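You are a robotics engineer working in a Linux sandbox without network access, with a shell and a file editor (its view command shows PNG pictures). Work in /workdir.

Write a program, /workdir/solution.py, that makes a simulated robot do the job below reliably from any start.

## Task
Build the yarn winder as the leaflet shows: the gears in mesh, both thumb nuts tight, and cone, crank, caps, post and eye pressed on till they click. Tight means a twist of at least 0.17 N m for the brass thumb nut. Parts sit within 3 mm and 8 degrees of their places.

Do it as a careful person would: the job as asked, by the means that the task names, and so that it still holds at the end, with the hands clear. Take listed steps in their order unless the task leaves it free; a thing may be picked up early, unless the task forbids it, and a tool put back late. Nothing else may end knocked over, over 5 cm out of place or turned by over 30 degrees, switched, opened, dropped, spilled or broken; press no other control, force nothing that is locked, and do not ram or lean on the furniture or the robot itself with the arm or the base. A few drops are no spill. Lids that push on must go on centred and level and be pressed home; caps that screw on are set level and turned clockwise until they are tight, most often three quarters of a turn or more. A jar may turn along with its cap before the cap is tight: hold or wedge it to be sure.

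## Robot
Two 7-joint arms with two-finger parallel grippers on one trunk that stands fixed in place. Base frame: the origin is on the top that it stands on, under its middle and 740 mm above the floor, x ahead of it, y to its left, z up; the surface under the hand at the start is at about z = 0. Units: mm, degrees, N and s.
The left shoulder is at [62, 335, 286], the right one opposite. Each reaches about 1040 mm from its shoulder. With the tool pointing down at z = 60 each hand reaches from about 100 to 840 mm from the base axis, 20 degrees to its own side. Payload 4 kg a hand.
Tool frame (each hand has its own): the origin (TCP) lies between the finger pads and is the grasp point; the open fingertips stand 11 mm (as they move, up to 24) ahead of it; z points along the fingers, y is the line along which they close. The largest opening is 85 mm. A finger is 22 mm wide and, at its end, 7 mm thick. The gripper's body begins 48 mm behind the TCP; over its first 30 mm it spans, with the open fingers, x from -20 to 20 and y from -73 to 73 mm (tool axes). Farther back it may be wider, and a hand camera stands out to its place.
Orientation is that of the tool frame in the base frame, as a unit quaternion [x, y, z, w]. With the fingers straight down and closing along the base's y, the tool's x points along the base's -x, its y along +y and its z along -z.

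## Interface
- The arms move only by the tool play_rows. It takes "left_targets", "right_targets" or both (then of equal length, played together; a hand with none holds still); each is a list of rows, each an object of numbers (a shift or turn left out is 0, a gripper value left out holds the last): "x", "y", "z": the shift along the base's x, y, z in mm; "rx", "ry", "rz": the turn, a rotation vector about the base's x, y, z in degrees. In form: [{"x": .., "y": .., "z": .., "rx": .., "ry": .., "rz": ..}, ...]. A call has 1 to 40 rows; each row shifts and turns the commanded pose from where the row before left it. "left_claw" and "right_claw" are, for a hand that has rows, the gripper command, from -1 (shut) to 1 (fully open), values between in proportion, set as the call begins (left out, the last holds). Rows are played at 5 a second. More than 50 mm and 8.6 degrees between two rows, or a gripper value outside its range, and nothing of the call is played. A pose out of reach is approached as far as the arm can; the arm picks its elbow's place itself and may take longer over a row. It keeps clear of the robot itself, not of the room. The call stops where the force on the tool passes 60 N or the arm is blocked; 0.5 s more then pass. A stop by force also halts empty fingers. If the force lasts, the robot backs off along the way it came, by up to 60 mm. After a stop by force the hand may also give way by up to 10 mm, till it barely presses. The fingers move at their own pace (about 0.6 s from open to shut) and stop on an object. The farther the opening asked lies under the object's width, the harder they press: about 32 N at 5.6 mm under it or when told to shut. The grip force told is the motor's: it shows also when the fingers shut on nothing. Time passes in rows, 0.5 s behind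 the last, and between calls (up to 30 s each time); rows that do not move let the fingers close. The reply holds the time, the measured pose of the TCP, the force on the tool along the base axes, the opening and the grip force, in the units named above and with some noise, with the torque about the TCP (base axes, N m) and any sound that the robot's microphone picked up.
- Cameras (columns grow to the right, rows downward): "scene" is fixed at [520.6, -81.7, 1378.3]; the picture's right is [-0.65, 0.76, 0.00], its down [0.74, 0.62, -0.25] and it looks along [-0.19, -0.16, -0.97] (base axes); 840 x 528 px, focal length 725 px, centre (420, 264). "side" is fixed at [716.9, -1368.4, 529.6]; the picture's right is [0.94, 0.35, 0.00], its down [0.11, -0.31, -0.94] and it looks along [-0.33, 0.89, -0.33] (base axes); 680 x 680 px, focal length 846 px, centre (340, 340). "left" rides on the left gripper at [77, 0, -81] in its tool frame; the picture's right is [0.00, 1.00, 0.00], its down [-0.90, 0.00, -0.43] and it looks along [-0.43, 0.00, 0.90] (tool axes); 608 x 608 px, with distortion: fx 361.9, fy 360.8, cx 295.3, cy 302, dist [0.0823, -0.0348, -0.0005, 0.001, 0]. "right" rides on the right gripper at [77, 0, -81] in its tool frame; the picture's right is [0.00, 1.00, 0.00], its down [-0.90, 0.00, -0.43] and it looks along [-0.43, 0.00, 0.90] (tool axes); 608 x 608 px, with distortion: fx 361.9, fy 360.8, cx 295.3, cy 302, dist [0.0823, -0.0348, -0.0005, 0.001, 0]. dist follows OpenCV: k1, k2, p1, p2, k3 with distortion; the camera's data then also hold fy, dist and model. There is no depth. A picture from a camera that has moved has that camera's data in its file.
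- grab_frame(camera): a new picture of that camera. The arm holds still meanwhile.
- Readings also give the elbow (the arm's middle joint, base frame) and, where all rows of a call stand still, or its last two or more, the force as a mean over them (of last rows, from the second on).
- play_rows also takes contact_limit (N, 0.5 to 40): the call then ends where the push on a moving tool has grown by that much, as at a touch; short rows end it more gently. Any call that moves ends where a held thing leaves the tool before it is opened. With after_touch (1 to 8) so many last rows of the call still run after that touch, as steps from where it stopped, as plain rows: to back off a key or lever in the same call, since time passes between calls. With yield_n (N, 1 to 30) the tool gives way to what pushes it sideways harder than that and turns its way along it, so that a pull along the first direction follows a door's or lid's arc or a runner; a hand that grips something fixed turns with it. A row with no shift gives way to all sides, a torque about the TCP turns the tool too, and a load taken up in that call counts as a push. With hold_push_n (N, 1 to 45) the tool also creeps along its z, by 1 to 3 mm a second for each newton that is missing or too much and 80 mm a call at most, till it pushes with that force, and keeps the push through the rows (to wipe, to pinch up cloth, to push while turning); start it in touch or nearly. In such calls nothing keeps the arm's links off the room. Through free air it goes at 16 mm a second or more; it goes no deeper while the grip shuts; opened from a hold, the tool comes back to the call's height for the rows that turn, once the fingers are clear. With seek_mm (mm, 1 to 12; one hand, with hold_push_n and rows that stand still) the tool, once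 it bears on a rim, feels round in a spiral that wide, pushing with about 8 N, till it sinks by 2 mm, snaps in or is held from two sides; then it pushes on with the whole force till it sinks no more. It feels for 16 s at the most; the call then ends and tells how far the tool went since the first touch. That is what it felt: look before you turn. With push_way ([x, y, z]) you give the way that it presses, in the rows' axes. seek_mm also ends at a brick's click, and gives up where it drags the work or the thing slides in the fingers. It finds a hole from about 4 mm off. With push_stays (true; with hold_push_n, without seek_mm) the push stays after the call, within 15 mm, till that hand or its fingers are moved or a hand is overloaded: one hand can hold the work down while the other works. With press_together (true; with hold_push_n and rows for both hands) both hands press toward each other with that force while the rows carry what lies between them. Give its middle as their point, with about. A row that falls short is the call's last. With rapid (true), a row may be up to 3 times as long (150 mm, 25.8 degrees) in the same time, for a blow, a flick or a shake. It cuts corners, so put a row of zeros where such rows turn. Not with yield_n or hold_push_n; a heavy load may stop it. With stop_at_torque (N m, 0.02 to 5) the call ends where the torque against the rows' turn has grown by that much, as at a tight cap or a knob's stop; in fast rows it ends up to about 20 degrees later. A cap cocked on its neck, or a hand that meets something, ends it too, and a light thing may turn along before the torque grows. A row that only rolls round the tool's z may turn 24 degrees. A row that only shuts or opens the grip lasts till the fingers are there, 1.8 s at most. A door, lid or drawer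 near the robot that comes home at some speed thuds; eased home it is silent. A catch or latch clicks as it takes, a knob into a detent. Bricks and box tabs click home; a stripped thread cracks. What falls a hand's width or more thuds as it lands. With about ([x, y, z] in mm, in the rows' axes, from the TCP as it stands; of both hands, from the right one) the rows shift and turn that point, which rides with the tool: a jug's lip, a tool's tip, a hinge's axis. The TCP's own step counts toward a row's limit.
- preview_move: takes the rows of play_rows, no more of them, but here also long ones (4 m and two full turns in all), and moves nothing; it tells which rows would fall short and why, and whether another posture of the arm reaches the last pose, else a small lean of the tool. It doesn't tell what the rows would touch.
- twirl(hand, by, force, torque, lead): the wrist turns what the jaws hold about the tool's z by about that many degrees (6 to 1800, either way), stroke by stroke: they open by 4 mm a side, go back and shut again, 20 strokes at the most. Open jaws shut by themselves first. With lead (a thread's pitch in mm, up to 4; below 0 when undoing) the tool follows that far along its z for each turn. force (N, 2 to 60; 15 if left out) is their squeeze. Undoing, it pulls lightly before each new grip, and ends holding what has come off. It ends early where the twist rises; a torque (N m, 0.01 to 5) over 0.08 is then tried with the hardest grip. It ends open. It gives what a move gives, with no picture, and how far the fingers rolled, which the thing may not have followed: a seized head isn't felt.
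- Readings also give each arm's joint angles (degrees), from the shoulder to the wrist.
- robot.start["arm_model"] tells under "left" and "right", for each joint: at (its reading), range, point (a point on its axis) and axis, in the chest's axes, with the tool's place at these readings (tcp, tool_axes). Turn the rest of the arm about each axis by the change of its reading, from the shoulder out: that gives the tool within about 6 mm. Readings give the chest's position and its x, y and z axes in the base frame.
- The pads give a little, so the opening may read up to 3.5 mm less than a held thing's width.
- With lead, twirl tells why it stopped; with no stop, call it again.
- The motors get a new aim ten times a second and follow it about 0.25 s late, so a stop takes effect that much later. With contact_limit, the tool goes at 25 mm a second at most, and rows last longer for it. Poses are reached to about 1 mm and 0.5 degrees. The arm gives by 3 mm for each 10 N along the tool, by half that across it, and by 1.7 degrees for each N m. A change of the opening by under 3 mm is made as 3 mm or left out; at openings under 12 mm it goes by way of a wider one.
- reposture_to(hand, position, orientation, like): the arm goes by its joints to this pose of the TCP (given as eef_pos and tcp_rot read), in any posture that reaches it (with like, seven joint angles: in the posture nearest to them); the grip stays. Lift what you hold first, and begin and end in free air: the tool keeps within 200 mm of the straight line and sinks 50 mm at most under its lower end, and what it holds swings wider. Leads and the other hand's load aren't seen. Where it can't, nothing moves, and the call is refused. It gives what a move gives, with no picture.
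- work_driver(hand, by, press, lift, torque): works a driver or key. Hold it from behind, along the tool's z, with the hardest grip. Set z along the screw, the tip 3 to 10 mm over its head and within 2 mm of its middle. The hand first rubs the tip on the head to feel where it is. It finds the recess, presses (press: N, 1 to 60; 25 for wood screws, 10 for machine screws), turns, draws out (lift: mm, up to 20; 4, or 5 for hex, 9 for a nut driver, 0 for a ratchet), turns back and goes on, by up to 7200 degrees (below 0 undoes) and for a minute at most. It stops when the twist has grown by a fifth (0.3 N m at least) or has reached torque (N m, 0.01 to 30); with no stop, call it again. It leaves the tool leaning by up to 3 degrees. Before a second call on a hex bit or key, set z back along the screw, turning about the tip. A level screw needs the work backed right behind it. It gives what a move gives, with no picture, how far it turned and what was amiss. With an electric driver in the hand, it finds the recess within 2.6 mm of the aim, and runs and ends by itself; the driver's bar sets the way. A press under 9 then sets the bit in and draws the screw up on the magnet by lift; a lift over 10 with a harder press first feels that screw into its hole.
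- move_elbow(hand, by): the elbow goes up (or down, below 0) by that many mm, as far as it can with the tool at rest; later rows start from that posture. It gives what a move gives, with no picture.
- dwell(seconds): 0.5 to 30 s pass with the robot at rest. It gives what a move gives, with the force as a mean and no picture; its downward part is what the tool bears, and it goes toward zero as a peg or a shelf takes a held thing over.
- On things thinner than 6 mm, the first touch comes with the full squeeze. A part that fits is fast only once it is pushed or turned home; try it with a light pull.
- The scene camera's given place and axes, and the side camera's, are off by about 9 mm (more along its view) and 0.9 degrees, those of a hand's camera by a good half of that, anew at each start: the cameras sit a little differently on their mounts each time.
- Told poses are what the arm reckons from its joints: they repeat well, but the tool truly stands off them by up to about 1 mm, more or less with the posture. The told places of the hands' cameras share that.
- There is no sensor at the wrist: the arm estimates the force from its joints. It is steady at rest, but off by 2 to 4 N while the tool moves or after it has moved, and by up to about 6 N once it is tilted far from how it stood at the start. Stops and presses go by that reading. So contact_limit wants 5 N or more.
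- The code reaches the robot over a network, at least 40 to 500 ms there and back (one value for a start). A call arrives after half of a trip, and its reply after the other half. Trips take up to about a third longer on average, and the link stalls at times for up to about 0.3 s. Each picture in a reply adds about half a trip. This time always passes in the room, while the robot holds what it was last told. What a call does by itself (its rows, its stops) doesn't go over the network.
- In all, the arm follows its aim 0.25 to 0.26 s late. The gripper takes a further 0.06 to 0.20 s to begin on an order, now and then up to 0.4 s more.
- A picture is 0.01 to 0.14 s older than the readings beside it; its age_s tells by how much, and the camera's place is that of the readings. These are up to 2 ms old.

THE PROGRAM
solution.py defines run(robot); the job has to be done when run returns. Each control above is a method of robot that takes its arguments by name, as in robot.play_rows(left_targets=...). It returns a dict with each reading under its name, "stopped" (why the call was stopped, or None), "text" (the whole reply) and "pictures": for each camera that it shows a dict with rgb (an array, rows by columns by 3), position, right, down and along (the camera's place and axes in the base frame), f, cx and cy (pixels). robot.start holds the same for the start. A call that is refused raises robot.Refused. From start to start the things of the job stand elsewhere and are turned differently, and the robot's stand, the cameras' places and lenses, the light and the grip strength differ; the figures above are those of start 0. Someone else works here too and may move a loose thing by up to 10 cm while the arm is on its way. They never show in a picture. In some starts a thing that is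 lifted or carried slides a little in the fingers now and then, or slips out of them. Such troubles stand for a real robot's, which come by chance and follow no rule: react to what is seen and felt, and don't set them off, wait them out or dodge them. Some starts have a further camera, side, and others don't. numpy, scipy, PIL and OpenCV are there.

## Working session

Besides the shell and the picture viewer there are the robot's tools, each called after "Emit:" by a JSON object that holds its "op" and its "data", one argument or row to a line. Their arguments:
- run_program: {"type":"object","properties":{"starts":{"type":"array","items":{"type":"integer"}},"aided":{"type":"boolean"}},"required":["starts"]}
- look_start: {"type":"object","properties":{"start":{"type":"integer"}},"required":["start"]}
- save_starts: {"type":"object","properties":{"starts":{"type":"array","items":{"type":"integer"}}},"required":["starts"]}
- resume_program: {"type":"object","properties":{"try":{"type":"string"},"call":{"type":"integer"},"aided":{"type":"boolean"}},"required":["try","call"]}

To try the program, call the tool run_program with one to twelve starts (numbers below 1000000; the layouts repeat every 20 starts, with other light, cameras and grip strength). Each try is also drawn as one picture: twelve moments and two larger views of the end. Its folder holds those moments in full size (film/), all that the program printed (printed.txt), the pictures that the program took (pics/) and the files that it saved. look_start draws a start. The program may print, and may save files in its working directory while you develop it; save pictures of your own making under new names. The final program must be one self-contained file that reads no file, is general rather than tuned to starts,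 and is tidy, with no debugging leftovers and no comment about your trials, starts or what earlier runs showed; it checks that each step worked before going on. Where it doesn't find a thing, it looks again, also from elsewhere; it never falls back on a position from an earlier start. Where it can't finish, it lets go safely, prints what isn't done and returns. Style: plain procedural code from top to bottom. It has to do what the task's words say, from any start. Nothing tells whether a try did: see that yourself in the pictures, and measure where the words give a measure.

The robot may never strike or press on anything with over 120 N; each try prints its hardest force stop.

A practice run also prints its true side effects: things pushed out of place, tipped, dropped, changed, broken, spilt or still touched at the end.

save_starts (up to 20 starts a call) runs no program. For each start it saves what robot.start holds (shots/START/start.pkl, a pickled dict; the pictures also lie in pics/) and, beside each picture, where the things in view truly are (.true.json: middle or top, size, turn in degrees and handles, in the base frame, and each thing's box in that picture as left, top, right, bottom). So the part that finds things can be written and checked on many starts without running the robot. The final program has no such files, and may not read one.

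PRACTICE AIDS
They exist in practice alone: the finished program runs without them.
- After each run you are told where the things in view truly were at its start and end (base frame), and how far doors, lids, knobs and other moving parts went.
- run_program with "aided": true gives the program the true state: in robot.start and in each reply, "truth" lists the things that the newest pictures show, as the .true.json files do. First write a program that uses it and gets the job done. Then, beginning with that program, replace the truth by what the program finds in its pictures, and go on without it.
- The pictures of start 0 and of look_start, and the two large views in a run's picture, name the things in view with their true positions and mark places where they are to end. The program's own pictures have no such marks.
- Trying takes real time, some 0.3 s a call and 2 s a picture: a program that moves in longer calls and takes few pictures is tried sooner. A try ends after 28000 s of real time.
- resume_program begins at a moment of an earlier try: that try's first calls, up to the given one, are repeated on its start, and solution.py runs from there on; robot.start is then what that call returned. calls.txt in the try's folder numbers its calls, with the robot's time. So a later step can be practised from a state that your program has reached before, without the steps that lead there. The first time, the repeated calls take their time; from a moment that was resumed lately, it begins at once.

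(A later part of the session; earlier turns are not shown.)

```bash
cd /workdir && cat src/f_find.py src/f_parts.py
```

```text
# ---------------------------------------------------------------- finding the base and the room

def purple(view):
    return (view.lab[..., 1] - view.lab[..., 2] > 30) & (view.clear > 0)


def spot_base(view):
    """Lays the base's outline over the purple that a view shows. Returns how well it is filled, and its pose."""
    ground = np.stack(np.meshgrid(np.arange(-100, 900, 4), np.arange(-800, 800, 4), [12]), axis=-1)[:, :, 0]
    pixels = project(view, ground)
    cover = sample(np.float32(purple(view)), pixels) * in_sight(view, pixels)
    patch = np.stack(np.meshgrid(np.arange(-136, 137, 4), np.arange(-136, 137, 4), [0]), axis=-1)[:, :, 0]
    best = (0, 0, (0, 0))
    for yaw in range(-180, 0, 3):
        outside = np.max(np.abs(apply(spin(-yaw), patch)[..., :2]) - (110, 40), axis=-1)
        kernel = (outside <= 0) * 1.0 - (np.abs(outside - 14) < 6)
        fill = cv2.filter2D(np.float32(cover), -1, np.float32(kernel / np.sum(outside <= 0)))
        best = max(best, (fill.max(), yaw, np.unravel_index(fill.argmax(), fill.shape)))
    return best[0], pose(ground[best[2]] * (1, 1, 0)) @ spin(best[1])


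def find_base():
    """The rough pose of the base. Where the arms hide it, they draw back and all cameras look."""
    best = spot_base(world.first_views["scene"])
    for radius, yaw in ((330, 180), (330, 90), (330, 270), (480, 180)):
        if best[0] > 0.75:
            break
        for hand in HANDS:
            foot = world.arms[hand].shoulder * (1, 1, 0)
            follow_route(hand, pose(foot) @ spin(heading(tool(hand)[:3, 3] - foot)) @ pointing((radius, 0, 380), yaw), None)
        best = max([best] + [spot_base(photograph(name)) for name in ("scene", *HANDS)], key=lambda found: found[0])
    log("base spotted", best[0], fmt(best[1]))  #D
    if best[0] < 0.45:
        raise Setback("the base was not found")
    return best[1]


def lay_out_room():
    """Places the wall, and for now the leaflet, by the base."""
    world.room = world.base.T
    world.wall = np.r_[-world.room[:3, 1], world.room[:3, 1] @ world.room[:3, 3] + 340]
    world.leaflet.T = world.room @ pose((0, 160, 0))
    note_room()


def view_from(hand, T):
    """A stand-in for the view that a hand's camera would have at tool pose T."""
    first = world.first_views[hand]
    return Record(**{**vars(first), "told": T @ inv(first.tool) @ first.told})


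def look_down(target, height, worth, hands=HANDS):
    """Takes a picture of a place on the table from the viewpoint that is worth most. None if there is no way."""
    cloud, options = obstacles(), []
    for hand, yaw, tilt in itertools.product(hands, range(0, 360, 30), (20, 0, -25, -45)):
        T = pointing((0, 0, height), yaw, tilt)
        T = pose(target * (1, 1, 0) - on_level(view_from(hand, T), [(304, 225)], 0)[0]) @ T
        cost = effort(hand, [T, raised(T, 50)], 85, cloud, 25) + 30 * (hand != world.last_hand)
        if cost < np.inf:
            options.append((worth(view_from(hand, T)) * np.exp(-cost / 250), hand, T))
    for _, hand, T in sorted(options, key=lambda option: -option[0])[:4]:
        if travel(hand, T, 85):
            return photograph(hand)
    return None


def fit_base(views, spread):
    """Fits the base and the camera's mount together, first by colour and then by edges. Returns the score."""
    for view in views:
        view.outline = cv2.GaussianBlur(np.float32(purple(view)) * 60, (0, 0), 1)[..., None]
    start = world.base.T
    spread = (spread, spread, 0.1, 0, 0, spread / 4)
    T = fit_thing(world.base, views, spread, reaches=(30, 20, 12, 8, 4), calibrate=True, layer="outline")[0]
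    world.base.T, score = fit_thing(world.base, views, spread, T, reaches=(4, 3, 2, 1.5, 1.5), calibrate=True)
    log("fit base", views[0].name, len(views), step_between(start, world.base.T), world.mounts[views[0].name], "%.2f" % score)  #D
    return score


def novelty(view, earlier_views):
    return min([norm(step_between(view.told, earlier.told)[3:]) for earlier in earlier_views] + [110])


def calibrate(hand, base_known):
    """Finds how a hand's camera sits on its mount, from views of the base taken from different sides."""
    views = []

    def worth(view):
        corners = in_sight(view, project(view, apply(world.base.T, SHAPES["base"].hulls[0])), 25)
        return (0.05 + corners.mean()) * novelty(view, views)

    for count in range(6):
        view = look_down(world.base.T[:3, 3], 135, worth, [hand])
        if view is None:
            break
        fill, T = spot_base(view)
        log("calib view", hand, fmt(view.tool), "fill %.2f" % fill, step_between(world.base.T, T))  #D
        if fill > 0.75 and norm(T[:3, 3] - world.base.T[:3, 3]) > 35:
            views, base_known = [], False
        if fill > 0.75 and not base_known:
            world.base.T = T
        views.append(view)
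        if len(views) >= 3:
            world.mounts.pop(hand, None)
            if fit_base(views, 0.3 if base_known else 10) > 0.4:
                for v in views: keep("calib", v, None, 304, 1)  #D
                return views
    raise Setback(f"the {hand} camera could not be checked on the base")


def find_leaflet(views):
    """Tries the leaflet's outline and panels at all likely places, and fits the best."""
    scores, start = 0, world.room @ pose((0, 165, 0))
    shifts = np.array(list(itertools.product(range(-72, 73, 4), range(-32, 33, 4), [0])))
    for view in views:
        points = visible_edges(view, [Record(kind="leaflet", T=start)], [])[0][::4]
        light = view.lab[..., 0]
        lines = np.minimum(np.hypot(cv2.Sobel(light, -1, 1, 0), cv2.Sobel(light, -1, 0, 1)), 25) * view.clear
        lines = cv2.GaussianBlur(lines, (0, 0), 1.5) - cv2.GaussianBlur(lines, (0, 0), 6)
        if len(points):
            pixels = [project(view, apply(start @ spin(yaw) @ inv(start), points) + shifts[:, None] @ start[:3, :3].T)
                      for yaw in range(-4, 5)]
            scores = scores + np.array([np.sum(sample(lines, p) * in_sight(view, p), axis=1) for p in pixels])
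    yaw, shift = np.unravel_index(np.argmax(scores), np.shape(scores))
    start = start @ pose(shifts[shift], (0, 0, yaw - 4))
    world.leaflet.T, score = fit_thing(world.leaflet, views, (4, 4, 0.1, 0, 0, 1), start, reaches=(4, 2, 1.5))
    log("leaflet", fmt(inv(world.room) @ start), fmt(inv(world.room) @ world.leaflet.T), "%.2f" % score)  #D
    note_room()


def set_up(robot):
    """Gets to know the arms, the cameras and the room. Returns the pictures taken on the way."""
    vars(world).update(robot=robot, now=robot.start, mounts={}, things=[], barred=[], click_heard=False, last_hand=None,
                       last_seen=None, setbacks=0, winder_lost=False, odds_of_a_fall=0.6, wall=np.array([-1, 0, 0, 2000]), built={})
    world.calls, world.shots = 0, []  #D
    world.arms = {hand: read_arm(robot.start, hand) for hand in HANDS}
    world.first_views = {name: make_view(name, robot.start["pictures"][name]) for name in ("scene", *HANDS)}
    add_thing("pole", np.eye(4))
    for hand in HANDS:
        add_thing("foot", pose(world.arms[hand].shoulder * (1, 1, 0)))
    note_room()
    world.base = world.built["base"] = add_thing("base", find_base())
    world.leaflet = add_thing("leaflet", np.eye(4))
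    lay_out_room()
    first, second = sorted(HANDS, key=lambda hand: abs(norm(world.arms[hand].shoulder - world.base.T[:3, 3]) - 520))
    views = calibrate(first, False)
    lay_out_room()
    views += calibrate(second, True)
    find_leaflet(views)
    return views
# ---------------------------------------------------------------- finding the parts

COLOURS = {"bush": "brass", "nut": "brass", "pinion": "blue", "platter": "blue", "drive gear": "green",
           "green cap": "green", "eye": "green", "crank": "purple", "spacer": "black", "end cap": "black",
           "double gear": "white", "cone": "white", "grip": "white", "bridge": "grey", "post": "grey"}
HIDDEN_TURNS = {"pinion": range(-72, 73, 36), "double gear": range(-90, 90, 9), "drive gear": range(-80, 81, 20),
                "post": range(-45, 45, 15), "bridge": (0, 180)}
TABLE = np.stack(np.meshgrid(np.arange(-575, 576, 25), np.arange(-425, 326, 25), [6]), axis=-1)[:, :, 0]


def lying(kind, roll=0, tilt=90):
    """The pose in which a part comes to rest when it is tipped so that its side at heading roll rises."""
    shape, T = SHAPES[kind], pose(turn=(0, -tilt, 0)) @ spin(-roll)
    for _ in range(3):
        hull = cv2.convexHull(np.float32(apply(T, shape.corners)[:, [0, 2]]))[:, 0]
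        after = np.roll(hull, -1, axis=0)
        weight_at = apply(T, shape.centroid)[0]
        under = (hull[:, 0] <= weight_at) != (after[:, 0] <= weight_at)
        run = (after - hull)[under][np.argmin((hull + after)[under, 1])]
        T = pose(turn=(0, wrap(heading(run), 180), 0)) @ T
    return raised(T, -apply(T, shape.corners)[:, 2].min())


def attitudes(kind):
    """The ways in which a part may rest on the table."""
    if kind == "bridge":
        return [np.eye(4), pose((0, 0, 12))]
    result = [np.eye(4)] + [lying(kind, roll) for roll in {"crank": (97.4, -97.4), "eye": (0, 90)}.get(kind, (0,))]
    return result + [lying(kind, 0, 180)] * (kind in ("bush", "nut", "double gear", "platter", "green cap", "crank", "end cap"))


def is_round(kind, T):
    return kind not in (*HIDDEN_TURNS, "crank", "eye") and abs(T[2, 2]) > 0.97


def unlike_ground(tone, sure, possible, tolerance):
    """Which pixels are unlike the mat, or the wood, around them."""
    if sure.sum() < 400:
        return np.ones_like(sure)
    usual = ground = np.median(tone[sure], axis=0)
    for slack in (2.2, 1.2, 1):
        alike = possible & (norm((tone - ground) / tolerance, axis=2) < slack)
        sums = cv2.resize(np.dstack([tone * alike[..., None], np.float32(alike)]), None, fx=1 / 8, fy=1 / 8, interpolation=cv2.INTER_AREA)
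        sums = cv2.resize(cv2.GaussianBlur(sums, (0, 0), 3.5), tone.shape[1::-1])
        ground = (sums[..., :3] + 0.003 * usual) / (sums[..., 3:] + 0.003)
    return ~possible | (norm((tone - ground) / tolerance, axis=2) > 1)


def is_loose(thing):
    return thing.kind in COLOURS and not thing.hand and all(thing is not built for built in world.built.values())


def loose_parts(kind=None):
    return [thing for thing in world.things if is_loose(thing) and kind in (None, thing.kind)]


def blank_out(view, things):
    """Leaves known things out of the search in a view."""
    hulls = [apply(thing.T, hull) for thing in things for hull in SHAPES[thing.kind].hulls]
    if hulls:
        view.open &= cv2.erode(paint(view, np.ones_like(view.clear), hulls, 0), np.ones((9, 9)), borderValue=0) > 0
        view.masks = {colour: mask * view.open for colour, mask in view.masks.items()}


def sort_pixels(view):
    """Notes where a view shows open table, and what stands out from it there, by colour."""
    smooth = cv2.GaussianBlur(np.float32(cv2.medianBlur(view.rgb, 5)), (0, 0), 0.7)
    tone = np.log(smooth + 8) @ np.float32([[1 / 3, 1, -0.5], [1 / 3, 0, 1], [1 / 3, -1, -0.5]])
    coarse = np.stack(np.meshgrid(*[np.arange(3.5, size, 8) for size in view.size]), axis=-1)
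    ground = apply(inv(world.room), on_level(view, coarse, 0)).reshape(*coarse.shape[:2], 3)
    x, y, _ = cv2.split(cv2.resize(ground, view.size))
    view.open, view.masks = (view.clear > 0) & (np.abs(x) < 585) & (y > -430) & (y < 350), {}
    blank_out(view, all_but(*loose_parts()))
    off_mat = np.maximum(np.abs(x) - 400, np.abs(y) - 150)
    odd = view.open & unlike_ground(tone, view.open & (off_mat < -25), view.open & (off_mat < 40), (0.25, 0.05, 0.05))
    odd &= unlike_ground(tone, view.open & (off_mat > 25), view.open & (off_mat > -40), (0.3, 0.15, 0.07))
    light, warm, green = cv2.split(tone)
    tint = np.select([green < -0.15, warm < -0.35, green - warm / 2 > 0.12, (warm > 0.6) | (green > 0.12)], [1, 2, 3, 4])
    plain = tint == 0
    masks = {"purple": tint == 1, "blue": tint == 2, "green": tint == 3, "brass": (tint == 4) | plain & (light > 5.35),
             "white": plain & (light > 4.3), "grey": plain, "black": plain & (light < 4.85)}
    for colour, mask in masks.items():
        view.masks[colour] = cv2.morphologyEx(np.uint8(odd & mask), cv2.MORPH_OPEN, np.ones((3, 3)))


def match_outline(view, kind, T, reach):
    """Slides a part's outline over the pixels of its colour. Returns the best fit, the share in sight and the pose."""
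    shape = SHAPES[kind]
    pixels = project(view, apply(T, shape.corners))
    corner = np.floor(pixels.min(axis=0)).astype(int) - 8
    size = (pixels.max(axis=0) + 9 - corner).astype(int)
    if size.max() > 700 or np.any(corner > view.size) or np.any(corner + size < 0):
        return 0, 0, T
    inside = paint(view, np.zeros(size[::-1], np.uint8), [apply(T, hull) for hull in shape.hulls], 1, corner)
    ring = cv2.dilate(inside, np.ones((12, 12))) - cv2.dilate(inside, np.ones((4, 4)))
    shifts = np.linspace(-reach, reach, min(reach + 1, 13)).round().astype(int)
    shares = []
    for zone in (inside, ring):
        rows, columns = np.unravel_index(np.resize(np.flatnonzero(zone), 1 + zone.sum())[::1 + zone.sum() // 150], zone.shape)
        at = (np.clip(rows + corner[1] + shifts[:, None, None], 0, view.size[1] - 1),
              np.clip(columns + corner[0] + shifts[:, None], 0, view.size[0] - 1))
        shares += [view.masks[COLOURS[kind]][at].mean(axis=2), view.open[at].mean(axis=2) + 0.01]
    fit, share = shares[0] / shares[1] - shares[2] / shares[3], shares[1]
    row, column = np.unravel_index(np.argmax(fit * np.sqrt(share)), fit.shape)
    middle = apply(T, shape.middle)
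    moved = on_level(view, project(view, middle) + shifts[[column, row]], middle[2])[0]
    return fit[row, column], share[row, column], pose(moved - middle) @ T


def turned_about_middle(kind, T, angle):
    middle = apply(T, SHAPES[kind].middle)
    return pose(middle) @ spin(angle) @ pose(-middle) @ T


def settle(kind, T, views, reaches=(6, 3, 2, 1.5)):
    """Fits a part that rests on the table to the edges in the views. Returns its pose and the score."""
    spread = (3, 3, 0.3, 0, 0, 0 if is_round(kind, T) else 8)
    frame = pose(apply(T, SHAPES[kind].middle))
    motion, score = fit_edges([Record(kind=kind, T=T)], views, spread, reaches, frame, all_but(*loose_parts()))
    return motion @ T, score


def settle_at_any_turn(kind, T, views):
    """The same, for parts whose outline says little about the way they are turned."""
    T, score = settle(kind, T, views)
    if kind not in HIDDEN_TURNS or abs(T[2, 2]) < 0.97:
        return T, score
    fits = [settle(kind, turned_about_middle(kind, T, angle), views, (3, 2, 1.5)) for angle in HIDDEN_TURNS[kind]]
    return max(fits, key=lambda fit: fit[1])


def guesses(view, kind):
    """Yields the poses in which a part of this kind would explain a patch of its colour."""
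    shape = SHAPES[kind]
    _, _, patches, centres = cv2.connectedComponentsWithStats(view.masks[COLOURS[kind]])
    for (_, _, width, height, area), centre in zip(patches[1:], centres[1:]):
        scale = view.lens[0, 0] / norm(on_level(view, centre, 10)[0] - camera(view)[:3, 3])
        extents = np.sort(np.ptp(shape.corners, axis=0)) * scale
        if scale < 0.55 or not 0.3 * extents[0] * extents[1] < area < 10 * extents[1] * extents[2]:
            continue
        for attitude in attitudes(kind):
            middle = apply(attitude, shape.middle)
            T = pose(on_level(view, centre, middle[2])[0] - middle) @ attitude
            any_turn = is_round(kind, T) or kind in HIDDEN_TURNS and kind != "bridge" and abs(T[2, 2]) > 0.97
            reach = int(max(width, height) // 3 + 3)
            for turns in ([0], [0]) if any_turn else (range(0, 360, 24), (-8, 0, 8), (-3, 0, 3)):
                matches = [match_outline(view, kind, turned_about_middle(kind, T, turn), reach) for turn in turns]
                fit, share, T = max(matches, key=lambda match: match[0] * np.sqrt(match[1]))
                reach = max(reach // 3, 3)
            if fit > 0.5 and share > 0.55:
                yield T


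def weigh(guess, view):
    """Adds what a view says for or against a guess, weighted by how well it shows that place."""
    fit, share, T = match_outline(view, guess.kind, guess.T, 4)
    distance = norm(guess.T[:3, 3] - camera(view)[:3, 3])
    if share > 0.5 and distance < 650:
        weight = (share * min(330 / distance, 1.2)) ** 2
        guess.evidence += weight * fit * max(settle(guess.kind, start, [view], (3, 2, 1.5))[1] for start in (T, guess.T)) if fit > 0.3 else 0
        guess.weight += weight
        guess.views += [view] * int(fit > 0.3)
    usual = lean(guess.T) < 10 or guess.kind in ("cone", "crank", "eye")
    guess.rank = guess.evidence / (guess.weight + 0.3) * (1 if usual else world.odds_of_a_fall)


def missing_kinds():
    kinds = [step.kind for step in STEPS]
    return [kind for kind in COLOURS if kinds.count(kind) > sum(thing.kind == kind for thing in world.things)]


def overlap(first, second):
    clouds = [apply(thing.T, SHAPES[thing.kind].cloud) for thing in (first, second)]
    return cdist(*clouds).min() < 2.5 or norm(clouds[0].mean(axis=0) - clouds[1].mean(axis=0)) < 15


def add_guesses(pool, view, views):
    """Weighs the guesses so far against a new view, and adds those that it suggests."""
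    sort_pixels(view)
    blank_out(view, loose_parts())
    views.append(view)
    for guess in pool:
        weigh(guess, view)
    for kind in missing_kinds():
        for T in guesses(view, kind):
            T, score = settle(kind, T, [view])
            if score > 0.2 or kind in HIDDEN_TURNS and score > 0.12:
                pool.append(Record(kind=kind, T=settle_at_any_turn(kind, T, [view])[0], evidence=0, weight=0, views=[]))
                for each in views:
                    weigh(pool[-1], each)


def accept_guesses(pool, views, least_rank):
    """Puts the parts on the map that are sure enough. Returns the guesses that are still open."""
    undecided = []
    for guess in sorted(pool, key=lambda guess: -guess.rank):
        if guess.rank < 0.08 or guess.kind not in missing_kinds() or any(overlap(guess, part) for part in loose_parts()):
            continue
        rivals = [other.rank for other in pool if other.kind != guess.kind and norm(other.T[:2, 3] - guess.T[:2, 3]) < 20]
        needed = least_rank * (0.75 if COLOURS[guess.kind] == "grey" else 1.3 if is_round(guess.kind, guess.T) else 1)
        if guess.rank < max(needed, 1.25 * max(rivals, default=0)):
            undecided.append(guess)
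            continue
        nearest = sorted(guess.views, key=lambda view: norm(guess.T[:3, 3] - view.told[:3, 3]))[:3]
        new = [add_thing(guess.kind, settle_at_any_turn(guess.kind, guess.T, nearest)[0])]
        log("found", guess.kind, fmt(new[0].T), "rank %.2f weight %.1f" % (guess.rank, guess.weight))  #D
        if guess.kind == "bridge" and guess.T[2, 3] > 6:
            new.append(add_thing("rest", raised(new[0].T, -new[0].T[2, 3])))
        for view in views:
            blank_out(view, new)
    return undecided


def shown(view):
    """How well a view shows each place of the table, from 0 to 1."""
    points, eye = apply(world.room, TABLE.reshape(-1, 3)), camera(view)[:3, 3]
    quality = np.clip((700 - norm(points - eye, axis=1)) / 300, 0, 1) * in_sight(view, project(view, points), 25)
    for thing in world.things:
        if SHAPES[thing.kind].radius > 150:
            back, index = inv(thing.T), np.flatnonzero(quality)
            quality[index[hidden(SHAPES[thing.kind], apply(back, eye), apply(back, points[index]))]] = 0
    return quality.reshape(TABLE.shape[:2])


def around(point, radius):
    """Weights for the places of the table, which fall off with the distance from a point."""
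    return np.exp(-(norm(TABLE - apply(inv(world.room), point * (1, 1, 0)), axis=2) / radius) ** 2)


def search(first_views=()):
    """Looks over the table till all parts are on the map: first where one was lost, then farther and farther out."""
    x, y = TABLE[..., 0], TABLE[..., 1]
    wanted = np.clip((540 - np.abs(x)) / 80, 0.1, 1) * np.clip((380 - np.abs(y + 40)) / 80, 0.1, 1)
    wanted *= (np.abs(x) > 200) | (y < 170)
    if world.last_seen is not None:
        wanted = 0.02 * wanted + 0.2 * around(world.last_seen, 300) + around(world.last_seen, 110)
    pool, views, fresh, patience = [], [], list(first_views), np.ones_like(wanted)
    for count in range(30):
        for view in fresh:
            wanted *= 1 - 0.8 * shown(view)
            add_guesses(pool, view, views)
            pool = accept_guesses(pool, views, 0.5 if view is not fresh[-1] else 0.3 if count < 14 else 0.2)
        if not missing_kinds():
            break
        doubts = sum((guess.rank * around(guess.T[:3, 3], 35) * patience for guess in pool[:3]), 0 * wanted)
        closer = count > 1 and count % 2 == 0 and doubts.max() > 0.13
        focus = doubts if closer else wanted
        dense = cv2.GaussianBlur(focus, (0, 0), 1 if closer else 2.5, borderType=cv2.BORDER_CONSTANT)
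        target = apply(world.room, TABLE[np.unravel_index(dense.argmax(), dense.shape)])
        view = look_down(target, 160 if closer else 250, lambda view: np.sum(focus * shown(view)))
        patience *= 1 - 0.6 * around(target, 60) * closer
        log("search", count, missing_kinds(), target.round(), [(g.kind, round(float(g.rank), 2)) for g in pool[:3]])  #D
        wanted *= 1 - 0.5 * around(target, 90)
        fresh = [view] if view else []
    world.last_seen = None


def look_at_loose_part(part, view):
    """Measures where a part stands, from close by, and notes the parts around it that are gone."""
    sort_pixels(view)
    for thing in loose_parts():
        fit, share, _ = match_outline(view, thing.kind, thing.T, 8)
        if thing is not part and world.setbacks < 2 and share > 0.9 and fit < 0.15 and norm(thing.T[:3, 3] - view.told[:3, 3]) < 300:
            log("gone?", thing.kind, fmt(thing.T), fit, share)  #D
            lose(thing)
    fit, share, shifted = match_outline(view, part.kind, part.T, 24)
    T, score = max([settle(part.kind, start, [view], (8, 5, 3, 2, 1.5)) for start in (part.T, shifted)], key=lambda fit: fit[1])
    T, score = settle_at_any_turn(part.kind, T, [view])
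    log("look", part.kind, step_between(part.T, T), "fit %.2f share %.2f score %.2f" % (fit, share, score))  #D
    if score < 0.2 or score < 0.35 and fit < 0.35:
        keep("miss_" + part.kind, view, part.T[:3, 3], 200, 2)  #D
        lose(part)
    part.T = T
    if world.last_seen is not None:
        raise Setback("a part is not where it was")
```

```bash
cd /workdir && cat src/h_handle.py src/i_build.py
```

```text
# ---------------------------------------------------------------- taking and setting down

def reach(hand, goal, width=None, work=None):
    """Travels to a pose; where that fails, the pose of the work there is not planned again."""
    if not travel(hand, goal, width):
        world.barred.append((hand, goal if work is None else work))
        raise Setback(f"the {hand} arm found no way")


def grip(part, hand, grasp):
    """Goes in along the fingers and shuts them on a part."""
    goal, before = part.T @ grasp.G, tool(hand)
    go_straight(hand, goal, contact_limit=10)
    if is_at(hand, goal):
        set_jaws(hand, 0)
    log("grip", part.kind, hand, "tilt", grasp.tilt, step_between(goal, tool(hand)), readings(hand))  #D
    if not -4 < opening(hand) - grasp.hold.width < 3:
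        set_jaws(hand, grasp.hold.width + GAP)
        go_straight(hand, before)
        raise Setback(f"the grip on the {part.kind} failed")
    in_hand = inv(tool(hand)) @ part.T
    part.in_hand = pose((0, -apply(in_hand, grasp.hold.point)[1], 0)) @ in_hand
    part.hand, part.width, part.grasp = hand, grasp.hold.width, grasp


def take(part, hand, grasp):
    """Looks at a part from close by, grips it and lifts it. Leaves it if it stands other than was planned for."""
    distance, planned = stand_off(part.kind, grasp), part.T @ grasp.G
    reach(hand, backed(planned, distance), grasp.hold.width + GAP, planned)
    view = photograph(hand)
    look_at_loose_part(part, view)
    keep("take_" + part.kind, view, part.T[:3, 3], 150, 2)  #D
    if norm(step_between(planned, part.T @ grasp.G)) > 9:
        return False
    go_straight(hand, backed(part.T @ grasp.G, distance - 12), grasp.hold.width + GAP)
    grip(part, hand, grasp)
    go_straight(hand, raised(tool(hand), 35))
    return True


def look_at_held_part(part, view):
    """Measures how a part sits in the fingers, where it may have slid or swung."""
    frame, reaches = view.tool @ pose(apply(part.in_hand, part.grasp.hold.point)), (9, 5, 3, 2, 1.5)
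    fits = [fit_thing(part, [view], (1.5, 0.4, 0.3, 0, 0, 2), frame=frame, reaches=reaches[skip:]) for skip in (0, 2)]
    T, score = max(fits, key=lambda fit: fit[1])
    first = step_between(part.in_hand, inv(view.tool) @ T), score  #D
    best = needed = score * (1.35 if norm(T[:3, 3] - part.T[:3, 3]) < 2 else 1.1)
    for slide, swing in ((0, 0), (4, 0), (-4, 0), (0, 8), (0, -8), (0, 18), (0, -18), (9, 0)):
        start = frame @ pose((0, 0, slide), (0, swing, 0)) @ inv(frame) @ part.T
        other, other_score = fit_thing(part, [view], (3, 0.4, 3, 0, 6, 5), start, frame=frame, reaches=reaches)
        if not slide and not swing: second = step_between(part.in_hand, inv(view.tool) @ other), other_score  #D
        other_score -= 0.006 * np.degrees(np.arccos(min(other[:3, 2] @ part.T[:3, 2], 1)))
        if other_score > best:
            T, best = other, other_score
    log("in hand", part.kind, first[0], "%.2f" % first[1], *(["USED", step_between(part.in_hand, inv(view.tool) @ T), "%.2f" % best] if best > needed else ["loose %.2f" % second[1]]))  #D
    part.T, part.in_hand = T, inv(view.tool) @ T


def let_go(part, gap=GAP):
    hand, part.hand = part.hand, None
    set_jaws(hand, part.width + gap)


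def set_down(part, T):
    """Stands a held part on the table at pose T."""
    hand = part.hand
    reach(hand, raised(T, 30) @ inv(part.in_hand), work=T @ part.grasp.G)
    view = photograph(hand)
    look_at_held_part(part, view)
    keep("down_" + part.kind, view, part.T[:3, 3], 150, 2)  #D
    goal = T @ inv(part.in_hand)
    goal = raised(goal, max(2.5 - above_table(hand_boxes(part.width), goal), 0))
    go_straight(hand, raised(goal, 8))
    go_straight(hand, raised(goal, -2), pace=3, contact_limit=5)
    log("set down", part.kind, step_between(T, part.T), readings(hand))  #D
    let_go(part)
    part.T = T
    go_straight(hand, backed(tool(hand), stand_off(part.kind, part.grasp)))


def put_aside(part):
    """Sets a held part down at a free place, upright if its grasp allows."""
    grasp = Record(**{**vars(part.grasp), "G": inv(part.in_hand)})
    usable = sorted(attitudes(part.kind), key=lambda attitude: (lean(attitude) > 1, -lean(attitude @ grasp.G)))
    for attitude in usable:
        for T in itertools.islice(places_to_set_down(part, part.hand, grasp, attitude), 6):
            if travel(part.hand, raised(T, 30) @ grasp.G):
                return set_down(part, T)
    raise Setback(f"there is no place to set the {part.kind} down")


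def move_to_better_place(part):
    """Stands a part up in good reach, or else clears a neighbour away from it."""
    plan = detour_plan(part)
    for other in [] if plan else parts_in_the_way(part):
        plan = detour_plan(other)
        if plan:
            part = other
            break
    if not plan:
        raise Setback(f"no hand can get at the {part.kind}")
    hand, grasp, T = plan
    log("detour", part.kind, hand, grasp.tilt, fmt(part.T), "to", fmt(T))  #D
    if take(part, hand, grasp):
        set_down(part, T)


def fetch(step):
    """Gets a part for the step into a hand that can build it in."""
    for _ in range(8):
        seat_costs = {}
        plans = [direct_plan(step, part, part.T, seat_costs) + (part,) for part in loose_parts(step.kind)]
        cost, hand, grasp, part = min(plans, key=lambda plan: plan[0])
        if cost == np.inf:
            move_to_better_place(part)
        elif take(part, hand, grasp):
            return part
    raise Setback(f"the {step.kind} could not be brought to hand")
# ---------------------------------------------------------------- building

def make_step(name, kind, on, place, entry, fit="loose", alike=15, turns=(), sweep=0):
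    """A step of the leaflet.

    entry: the height over its seat where the part meets what takes it. alike: the turn after which it looks the same.
    turns: the turns to try where it stops short. sweep: how far the hand has to turn with it.
    """
    rest = {"loose": 2, "socket": 2, "thread": 8, "click": 4}[fit]
    return Record(name=name, kind=kind, on=on, place=pose(place), entry=entry, fit=fit, alike=alike, turns=turns,
                  sweep=sweep, rest=rest)


MESH, SQUARE = (6, -6, 12, -12, 18), (5, -5)
STEPS = [
    make_step("first bush", "bush", "base", (AXLES[0], 0, 14), 30),
    make_step("second bush", "bush", "base", (AXLES[1], 0, 14), 30),
    make_step("third bush", "bush", "base", (AXLES[2], 0, 14), 30),
    make_step("pinion", "pinion", "base", (AXLES[0], 0, 16.9), 27, alike=180),
    make_step("double gear", "double gear", "base", (AXLES[1], 0, 16.9), 27, alike=180, turns=MESH),
    make_step("drive gear", "drive gear", "base", (AXLES[2], 0, 16.9), 27, alike=180, turns=MESH),
    make_step("first spacer", "spacer", "base", (STUDS[0], 0, 14), 52),
    make_step("second spacer", "spacer", "base", (STUDS[1], 0, 14), 52),
    make_step("bridge", "bridge", "base", (15, 0, 46), 36, alike=360, turns=(1, -1, 0)),
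    make_step("first nut", "nut", "base", (STUDS[0], 0, 54), 12, "thread", sweep=72),
    make_step("second nut", "nut", "base", (STUDS[1], 0, 54), 12, "thread", sweep=72),
    make_step("platter", "platter", "pinion", (0, 0, 55), 10, "socket", turns=range(-10, -101, -10), sweep=100),
    make_step("cone", "cone", "platter", (0, 0, 11), 16, "click"),
    make_step("green cap", "green cap", "cone", (0, 0, 70), 8, "click"),
    make_step("crank", "crank", "drive gear", (0, 0, 55), 10, "click", 360, (10, -10, 20, -20, 32, -32, 45)),
    make_step("grip", "grip", "crank", (CRANK_PIN, 0, 13), 32),
    make_step("end cap", "end cap", "crank", (CRANK_PIN, 0, 37.5), 7.5, "click"),
    make_step("post", "post", "base", (*POST_PEG, 14), 14.5, "click", 90, SQUARE),
    make_step("eye", "eye", "post", (0, 0, 91.7), 9.3, "click", 180, SQUARE),
]
TURNING = ("pinion", "double gear", "drive gear", "crank", "grip", "end cap")


def step_for(kind):
    return next(step for step in STEPS if step.kind == kind)


def move_built(name, motion):
    """Moves a built part on the map, with all that sits on it."""
    world.built[name].T = motion @ world.built[name].T
    for step in STEPS:
        if step.on == name and step.name in world.built:
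            move_built(step.name, motion)


def fit_winder(view, start, reaches=(8, 5, 3, 2, 1.5)):
    """Fits the parts that don't turn, from a start pose of the base. Returns the pose and the score."""
    things = [thing for thing in world.built.values() if thing.kind not in TURNING]
    moved = [Record(kind=thing.kind, T=start @ inv(world.base.T) @ thing.T) for thing in things]
    motion, score = fit_edges(moved, [view], (3, 3, 0, 0, 0, 1.5), reaches, others=all_but(*things))
    return motion @ start, score


def look_at_winder(view):
    """Follows the winder, which stands loose, by the edges of what is built so far."""
    T, score = fit_winder(view, world.base.T)
    if score < 0.42:
        starts = [world.base.T @ pose((x, y, 0)) for x, y in itertools.product((-6, 0, 6), repeat=2)]
        T, score = max([fit_winder(view, start) for start in starts], key=lambda fit: fit[1])
    log("winder", step_between(world.base.T, T), "%.2f" % score)  #D
    if score < 0.25:
        keep("lost_winder", view, None, 304, 1)  #D
        world.winder_lost = True
        raise Setback("the winder is not where it was")
    move_built("base", T @ inv(world.base.T))


def find_winder():
    """Finds the winder again after it has been moved."""
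    views = []
    for _ in range(5):
        view = look_down(world.base.T[:3, 3], 250, lambda view: novelty(view, views))
        if view:
            views.append(view)
            rough = spot_base(view)[1]
            starts = [rough @ pose((x, y, 0)) for x in range(-24, 25, 8) for y in (-6, 0, 6)]
            T, score = max([fit_winder(view, start) for start in starts], key=lambda fit: fit[1])
            log("find winder", fmt(T), score)  #D
            if score > 0.4:
                move_built("base", T @ inv(world.base.T))
                world.winder_lost = False
                return
    raise Setback("the winder was not found again")


def look_at_support(step, view):
    """Measures the part that takes the next one, which has some play and may have turned."""
    if step.on in ("base", "pinion"):
        return
    thing = world.built[step.on]
    turns = {"drive gear": range(-8, 9, 4), "crank": range(-30, 31, 5)}.get(step.on, [0])
    fits = [fit_thing(thing, [view], (0.15, 0.15, 0, 0, 0, 8 * (len(turns) > 1)), thing.T @ spin(turn)) for turn in turns]
    T, score = max(fits, key=lambda fit: fit[1] - 0.001 * abs(step_between(thing.T, fit[0])[5]))
    log("support", step.on, step_between(thing.T, T), [round(float(f[1]), 2) for f in fits])  #D
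    if score > 0.25 and norm(T[:3, 3] - thing.T[:3, 3]) < 2.5:
        move_built(step.on, T @ inv(thing.T))


def height_over(part, seat):
    return part.T[2, 3] - seat[2, 3]


def line_up(part, step):
    """Brings a held part just over its seat, by a picture of both. Returns the seat."""
    hand = part.hand
    cost, turn = best_seat(hand, step, inv(part.in_hand), part.width, obstacles(part))
    if cost == np.inf:
        raise Setback(f"the {part.kind} can't be put in as it is held")
    for _ in range(3):
        goal = seat_of(step) @ spin(turn) @ inv(part.in_hand)
        reach(hand, raised(goal, step.entry + 14), work=goal)
        view = photograph(hand)
        look_at_held_part(part, view)
        look_at_winder(view)
        look_at_support(step, view)
        keep("line_" + part.kind, view, part.T[:3, 3], 200, 2)  #D
        seat = seat_of(step) @ spin(turn)
        if norm(step_between(goal, seat @ inv(part.in_hand))) < 7:
            break
    go_straight(hand, raised(seat, step.entry + 3) @ inv(part.in_hand))
    log("hover", step_between(seat, part.T), readings(hand))  #D
    return seat


def push(hand, force, steps=still(4), **options):
    play(hand, steps, hold_push_n=force, push_way=[0, 0, -1], **options)
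    log("push", force, options, readings(hand), said()[-60:])  #D


def work_down(part, step, seat):
    """Lowers a part, feeling and turning where it stops short. Tells whether it got in."""
    hand = part.hand
    go_straight(hand, raised(seat, -2) @ inv(part.in_hand), pace=4, contact_limit=7)
    log("lower", step_between(seat, part.T), readings(hand))  #D
    stuck_at = height_over(part, seat) if step.fit == "socket" and height_over(part, seat) > step.entry - 2 else np.inf
    for turn in (*step.turns, None):
        if step.rest < height_over(part, seat) < stuck_at - 1.2:
            before = height_over(part, seat)
            push(hand, 8, seek_mm=3)
            log("sought", step_between(seat, part.T))  #D
            stuck_at = height_over(part, seat)
            if stuck_at < before - 2:
                seat = pose((part.T[:3, 3] - seat[:3, 3]) * (1, 1, 0)) @ seat
        if height_over(part, seat) <= min(step.rest + 3, step.entry - 3) or turn is None:
            break
        goal = raised(seat @ spin(turn), height_over(part, seat)) @ inv(part.in_hand)
        poses = [tool(hand)] + line(tool(hand), goal, 10, 5.5)
        push(hand, 4, [step_between(a, b) for a, b in zip(poses, poses[1:])])
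        log("twist", turn, step_between(seat, part.T))  #D
    return height_over(part, seat) <= min(step.rest + 3, step.entry - 3)


def lift_off(part, step, seat):
    go_straight(part.hand, raised(tool(part.hand), step.entry + 10 - height_over(part, seat)), pace=8)


def put_on(part, step):
    """Gets a held part onto what takes it. Returns its seat, turned as the part is."""
    for _ in range(4):
        seat = line_up(part, step)
        if work_down(part, step, seat) or has_clicked(step):
            return seat @ spin(heading((inv(seat) @ part.T)[:3, 0]))
        lift_off(part, step, seat)
    raise Setback(f"the {step.name} would not go on")


def has_clicked(step):
    return step.fit == "click" and world.click_heard


def press_till_click(part, hand):
    """Presses on the top of a part with the shut fingers, harder and harder."""
    above, corners = tool(hand), SHAPES[part.kind].corners
    top = apply(part.T, (0, 0, corners[norm(corners[:, :2], axis=1) < 20, 2].max()))
    goal = pose(top - above[:3, 3]) @ raised(above, fingertip(0))
    set_jaws(hand, 0)
    go_straight(hand, raised(goal, 6))
    go_straight(hand, raised(goal, -6), pace=4, contact_limit=7)
    for force in (26, 35, 44):
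        if not world.click_heard:
            push(hand, force)
            log("pressed", step_between(goal, tool(hand)))  #D
    go_straight(hand, above)
    set_jaws(hand, part.width + 8)


def screw_down(part, step, seat):
    """Turns a nut clockwise, stroke by stroke, till it takes the twist asked for. Tells whether it did."""
    hand, stops = part.hand, []
    home = raised(seat, 1) @ inv(part.in_hand)
    part.hand = None
    for stroke in range(50):
        twist = 0.3 if stroke < 36 else 0.22
        stopped = play(hand, still(1) + [np.r_[0, 0, 0, 0, 0, -step.sweep / 4]] * 4, 0, stop_at_torque=twist)
        stops.append("torque" in (stopped or ""))
        if stroke % 10 == 0 or stroke > 28 or stopped: log("stroke", stroke, step_between(home, tool(hand)), readings(hand))  #D
        if opening(hand) < 0.6 * part.width:
            return False
        if sum(stops[-5:]) >= 3:
            return True
        back = step_between(tool(hand), home)
        play(hand, still(1) + [back * (1, 1, 1, 1, 1, 0)] + [back * (0, 0, 0, 0, 0, 0.25)] * 4, part.width + 8)
    return False


def height_as_seen(part, step, seat, hand):
    """Lets go, draws the hand back and measures how far over its seat the part sits."""
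    part.hand, part.T, world.built[step.name] = None, seat, part
    set_jaws(hand, part.width + 8)
    top = apply(raised(seat, step.entry), SHAPES[part.kind].corners)[:, 2].max()
    go_straight(hand, raised(tool(hand), max(top + 30 - tool(hand)[2, 3], 0, 45 - norm(step_between(tool(hand), seat @ part.grasp.G)[:3]))))
    view = photograph(hand)
    look_at_winder(view)
    if step.on == "crank":
        look_at_support(step, view)
    seat = part.T
    spread = (0, 0, 2, 0, 0, 0 if is_round(part.kind, seat) else 8)
    fits = [fit_thing(part, [view], spread, raised(seat, height)) for height in np.arange(0, step.entry + 3, 3)]
    T, score = max(fits, key=lambda fit: fit[1] - 0.002 * abs(fit[0][2, 3] - seat[2, 3]))
    log("check", part.kind, step_between(seat, T), "%.2f" % score, [(e["foot_top_z"], e["yaw"], e["tilt"]) for e in view.truth or [] if norm(e["centre"] - apply(seat, SHAPES[part.kind].middle)) < 16 and part.kind.split()[-1] in e["name"]])  #D
    keep("done_" + part.kind, view, part.T[:3, 3], 200, 2)  #D
    if score < 0.15 and not has_clicked(step):
        lose(world.built.pop(step.name))
        raise Setback(f"the {step.name} is not on its seat")
    part.T = raised(T, seat[2, 3] - T[2, 3])
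    return T[2, 3] - seat[2, 3]


def grip_again(part, step, hand, height):
    """Takes hold of a part that sits too high. Returns its seat."""
    seat = world.built.pop(step.name).T
    part.T = raised(seat, height)
    grip(part, hand, part.grasp)
    return seat


def put_in(part, step):
    """Builds a held part in, and checks that it sits home."""
    hand, world.click_heard = part.hand, False
    for _ in range(3):
        seat = put_on(part, step)
        if step.fit == "click" and not world.click_heard:
            push(hand, 20)
            log("pushed", step_between(seat, part.T))  #D
        height = height_as_seen(part, step, seat, hand)
        if step.fit == "click" and not world.click_heard and height < step.entry - 2:
            press_till_click(part, hand)
            height = height_as_seen(part, step, part.T, hand)
        if has_clicked(step) or step.fit != "click" and height < 4:
            part.T = part.T @ spin(-step.alike * round(heading((inv(seat_of(step)) @ part.T)[:3, 0]) / step.alike))
            return
        lift_off(part, step, grip_again(part, step, hand, height))
    raise Setback(f"the {step.name} does not sit as it should")


def screw_in(part, step):
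    """Screws a held nut down tight, and checks that it sits home."""
    hand, seat = part.hand, put_on(part, step)
    for tries_left in (2, 1, 0):
        tight = screw_down(part, step, seat)
        height = height_as_seen(part, step, seat, hand)
        if tight and height < 2.5:
            return
        if tries_left:
            seat = grip_again(part, step, hand, height)
    raise DeadEnd(f"the {step.name} does not get tight")


def tidy_up(step):
    """After a setback: frees the hands, and finds again whatever has gone astray."""
    for hand in HANDS:
        if held_by(hand):
            put_aside(held_by(hand))
    if world.winder_lost:
        find_winder()
    if world.last_seen is not None:
        search()
    if not loose_parts(step.kind):
        world.things = all_but(*loose_parts())
        search()
    if not loose_parts(step.kind):
        raise DeadEnd(f"the {step.kind} was not found")


def build(step):
    world.barred = []
    for world.setbacks in range(16):
        try:
            tidy_up(step)
            save_state(step.name)  #D
            log("STEP", step.name, world.setbacks, "call", len(world.shots) + world.calls)  #D
            return screw_in(fetch(step), step) if step.fit == "thread" else put_in(fetch(step), step)
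        except Setback as setback:
            print(f"{step.name}: {setback}")
            log("SETBACK", setback)  #D
    raise DeadEnd(f"the {step.name} could not be built in")


def clear_hands():
    for hand in HANDS:
        try:
            if held_by(hand):
                put_aside(held_by(hand))
            follow_route(hand, over(hand, tool(hand), 300, 2), 85)
        except Setback as setback:
            print(setback)


def run(robot):
    steps = list(STEPS)
    try:
        search(set_up(robot))
        while steps:
            build(steps[0])
            del steps[0]
        print("The yarn winder is built.")
    except (Setback, DeadEnd) as reason:
        print(f"Stopped: {reason}. Not done:", ", ".join(step.name for step in steps))
    clear_hands()
```

```bash
cd /workdir && cat fake.py dev/debug.py; cat t32.py; ls v/*.pkl
```

```text
"""offline planner test: python3 fake.py layout[,layout..] [drop kind attitude-index x y]"""
import pickle,sys,time,os
exec(open('solution.py').read())
LOG=[]
def log(*a):
    LOG.append(' '.join(map(str,a)))
    if os.environ.get('V'): print('   ',LOG[-1][:200])
def keep(*a): pass
def save_state(n): pass
def readings(h): return ''
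def said(): return ''
class Fake:
    class Refused(Exception): pass
    def __init__(s,start): s.start=start; s.q={h:np.array(start[h+'_joint angles'],float) for h in HANDS}; s.w={h:85. for h in HANDS}; s.t=0
    def reply(s,stopped=None):
        r={'stopped':stopped,'text':'','time':s.t}
        for h in HANDS:
            T=forward(world.arms[h],s.q[h][None])[2][0]
            r[h+'_eef_pos']=T[:3,3]; r[h+'_tcp_rot']=Rotation.from_matrix(T[:3,:3]).as_quat(); r[h+'_joint angles']=s.q[h]; r[h+'_gripper_width']=s.w[h]
        return r
    def meets(s,h,q):
        d=lambda q:cdist(links(h,q)[2:],links(other_hand(h),s.q[other_hand(h)])).min()
        return d(q)<135 and d(q)<d(s.q[h])-3
    def walk(s,h,rows):
        arm=world.arms[h]; q=s.q[h]; T=forward(arm,q[None])[2][0]
        for r in rows:
            G=stepped(T,np.array([r[k] for k in ('x','y','z','rx','ry','rz')]))
            for B in line(T,G,60,12):
                Q,ok=converge(arm,q[None],B); Q=q+wrap(Q-q); P=postures(h,B)
                if len(P):
                    i=np.argmin(np.abs(P-Q).sum(axis=1)+0.3*strain(arm,P))
                    if np.abs(P[i]-Q[0]).max()<45: Q,ok=P[i][None],[True]
                if not ok[0] or joint_room(arm,Q).min()<-2: return q,'short: reach'
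                if s.meets(h,Q[0]): return q,'short: other arm'
                q=Q[0]
            T=G
        return q,None
    def play_rows(s,**k):
        h='left' if 'left_targets' in k else 'right'
        s.q[h],why=s.walk(h,k[h+'_targets']); s.t+=0.5+len(k[h+'_targets'])/5
        if h+'_claw' in k: s.w[h]=(k[h+'_claw']+1)*42.5
        if held_by(h): s.w[h]=held_by(h).width
        return s.reply(why)
    def preview_move(s,**k):
        h='left' if 'left_targets' in k else 'right'
        return {'text':s.walk(h,k[h+'_targets'])[1] or 'ok'}
    def reposture_to(s,hand,position,orientation,like):
        if any(s.meets(hand,q) for q in np.linspace(s.q[hand],like,8)[-1:]): raise s.Refused('other arm')
        s.q[hand]=np.array(like); s.t+=5; return s.reply()
def photograph(h): return None
def look_at_loose_part(p,v): pass
def look_at_held_part(p,v): pass
def look_at_winder(v): pass
def look_at_support(s,v): pass
_set_jaws=set_jaws
def set_jaws(h,w):
    if w==0 and GRIP: world.robot.w[h]=GRIP[0]; world.now=world.robot.reply()
    else: _set_jaws(h,w)
GRIP=[]; _grip=grip
def grip(part,hand,grasp):
    GRIP[:]=[grasp.hold.width]; _grip(part,hand,grasp); GRIP[:]=[]
def work_down(part,step,seat):
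    go_straight(part.hand,seat@inv(part.in_hand)); return is_at(part.hand,seat@inv(part.in_hand))
def push(h,f,**k): world.click_heard=True
def screw_down(part,step,seat):
    T=tool(part.hand); go_straight(part.hand,T@spin(step.sweep)); ok=is_at(part.hand,T@spin(step.sweep)); go_straight(part.hand,T); return ok
def height_as_seen(part,step,seat,hand):
    part.hand,part.T,world.built[step.name]=None,seat,part; set_jaws(hand,part.width+8); go_straight(hand,raised(tool(hand),50)); return 0
def load(n):
    start=pickle.load(open(f'shots/{n}/start.pkl','rb')); things=pickle.load(open(f'v/map{n}.pkl','rb')); robot=Fake(start)
    src=open('solution.py').read(); init=src[src.index('    vars(world).update(robot=robot'):src.index('    world.calls, world.shots')]
    exec(init.strip(),globals(),{'robot':robot}); world.calls,world.shots=0,[]
    world.arms={h:read_arm(start,h) for h in HANDS}; world.now=robot.reply()
    for k,T in things:
        t=add_thing(k,T)
        if k=='eye' and lean(T)>10: t.T=raised(T,-apply(T,SHAPES[k].corners)[:,2].min())
        if k=='base': world.base=world.built['base']=t
        if k=='leaflet': world.leaflet=t
    L=world.leaflet.T; lay_out_room(); world.leaflet.T=L; note_room(); LOG.clear()
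import builtins,io,contextlib
def go(steps):
    t0=time.time(); res='OK'
    with contextlib.redirect_stdout(sys.stdout if os.environ.get('V') else io.StringIO()):
        try:
            for step in steps: build(step)
        except DeadEnd as e: res=f'DEAD {e}'
    step=''; notes=[]
    for l in LOG:
        if l.startswith('STEP'): step=l[5:].split(' call')[0][:-2]
        if l.startswith('SETBACK'): notes.append(step+':'+l[8:])
    det={}
    for l in LOG:
        if l.startswith('detour'): k=l.split(' left')[0].split(' right')[0][7:]; det[k]=det.get(k,0)+1
    cnt={x:notes.count(x) for x in notes}
    return f"{res} cpu {time.time()-t0:.0f} t {world.robot.t:.0f} prev-short {sum('short' in l for l in LOG)} repost {sum('reposture' in l for l in LOG)} detours {det} {cnt or ''}"
if __name__=='__main__':
    for n in sys.argv[1].split(','):
        load(int(n)); print(n,go(STEPS),flush=True)
import time as _time, pickle as _pickle
np.set_printoptions(precision=1, suppress=True, linewidth=200)
def log(*a):
    with open('log.txt','a') as f: print(f"[{world.now['time']:.0f}s c{world.calls} p{len(world.shots)}]", *a, file=f)
def fmt(T):
    return f"({T[0,3]:.1f},{T[1,3]:.1f},{T[2,3]:.1f}) yaw {heading(T[:3,0]):.1f} lean {lean(T):.1f}"
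def overlay(view, things, centre=None, half=100, zoom=3):
    c = np.array([304, 304]) if centre is None else np.round(project(view, np.array(centre, float))).astype(int)
    M = np.float32([[zoom, 0, (half - c[0]) * zoom], [0, zoom, (half - c[1]) * zoom]])
    im = cv2.warpAffine(view.rgb, M, (int(2 * half * zoom), int(2 * half * zoom)), flags=cv2.INTER_CUBIC)
    if things:
        for p in visible_edges(view, things, [])[1]:
            cv2.circle(im, tuple(np.round(((p - c + half) * zoom) * 16).astype(int)), 12, (255, 0, 0), -1, cv2.LINE_AA, 4)
    return im
def keep(name, view, centre=None, half=100, zoom=3):
    view.tag = (name, [(t.kind, t.T.copy(), t.hand) for t in world.things], dict(world.mounts))
    cv2.imwrite(f"o{len(world.shots):03d}_{name.replace(' ','_')}.jpg", overlay(view, world.things, centre, half, zoom)[..., ::-1], [1, 92])
def readings(hand):
    r = world.now
    return f"F {r.get(hand+'_mean force', r[hand+'_ft_force'])} M {r[hand+'_torque']} w {r[hand+'_gripper_width']} g {r[hand+'_grip_force']}"
def said():
    return ' | '.join(l for l in world.now['text'].split('\n') if not l.startswith(('left_', 'right_', 'chest', 'time', 'left joints', 'right joints')))
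def dump_shots():
    _pickle.dump([{k: x for k, x in vars(v).items() if k in ('name','told','lens','dist','rgb','tool','opening','tag','truth')} for v in world.shots], open('shots.pkl', 'wb'))
LIMIT = [170, 2500]
def note_shot(view, reply):
    view.truth = reply.get('truth'); world.shots.append(view)
    if len(world.shots) > LIMIT[0] or world.calls > LIMIT[1]: raise KeyboardInterrupt('dev budget')
def save_state(name):
    d = {k:v for k,v in vars(world).items() if k not in('robot','shots','now','postures','first_views')}
    d['first_views'] = {n: Record(**{k: x for k, x in vars(v).items() if k in ('name','told','lens','dist','size','clear','tool','opening')}) for n, v in world.first_views.items()}
    d['count'] = len(world.shots) + world.calls
    _pickle.dump(d, open(f'state_{name.replace(" ","_")}_{world.setbacks}.pkl','wb'))
_run = run
def run(robot):
    t0 = _time.time()
    try: _run(robot)
    finally:
        log('END real %.0f cpu %.0f' % (_time.time() - t0, _time.process_time()))
        if DUMP: dump_shots()
DUMP = True
import sys
exec(open("fake.py").read().split("if __name__")[0])
def why(hand,goal,width):
    cloud=obstacles(); print('start',fmt(tool(hand)),joints(hand).round(),'goal',fmt(goal),'room',room_at(hand,goal,cloud,width),'other',fmt(tool(other_hand(hand))))
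    for legs in list(routes(hand,goal,cloud,width))[::2][:10]:
        print('  route',[fmt(l[-1])[:22] for l in legs],[round(min(room_at(hand,T,cloud,width) for T in l)) for l in legs],is_free(hand,[tool(hand)]+sum(legs,[]),cloud,width))
_reach=reach
class Stop(Exception): pass
def reach(hand,goal,width=None,work=None):
    try: _reach(hand,goal,width,work)
    except Setback:
        sys.stdout=sys.__stdout__
        print(LOG[-4:]); why(hand,goal,max(opening(hand),width or 0)); raise Stop
for n in sys.argv[1].split(','):
    load(int(n))
    try: print(go(STEPS))
    except Stop: pass
v/g0.pkl
v/g1.pkl
v/g17.pkl
v/g18.pkl
v/g2.pkl
v/g6.pkl
v/g7.pkl
v/g9.pkl
v/map0.pkl
v/map1.pkl
v/map10.pkl
v/map17.pkl
v/map18.pkl
v/map2.pkl
v/map3.pkl
v/map30.pkl
v/map4.pkl
v/map5.pkl
v/map6.pkl
v/map7.pkl
v/map8.pkl
v/map9.pkl
v/st.pkl
```

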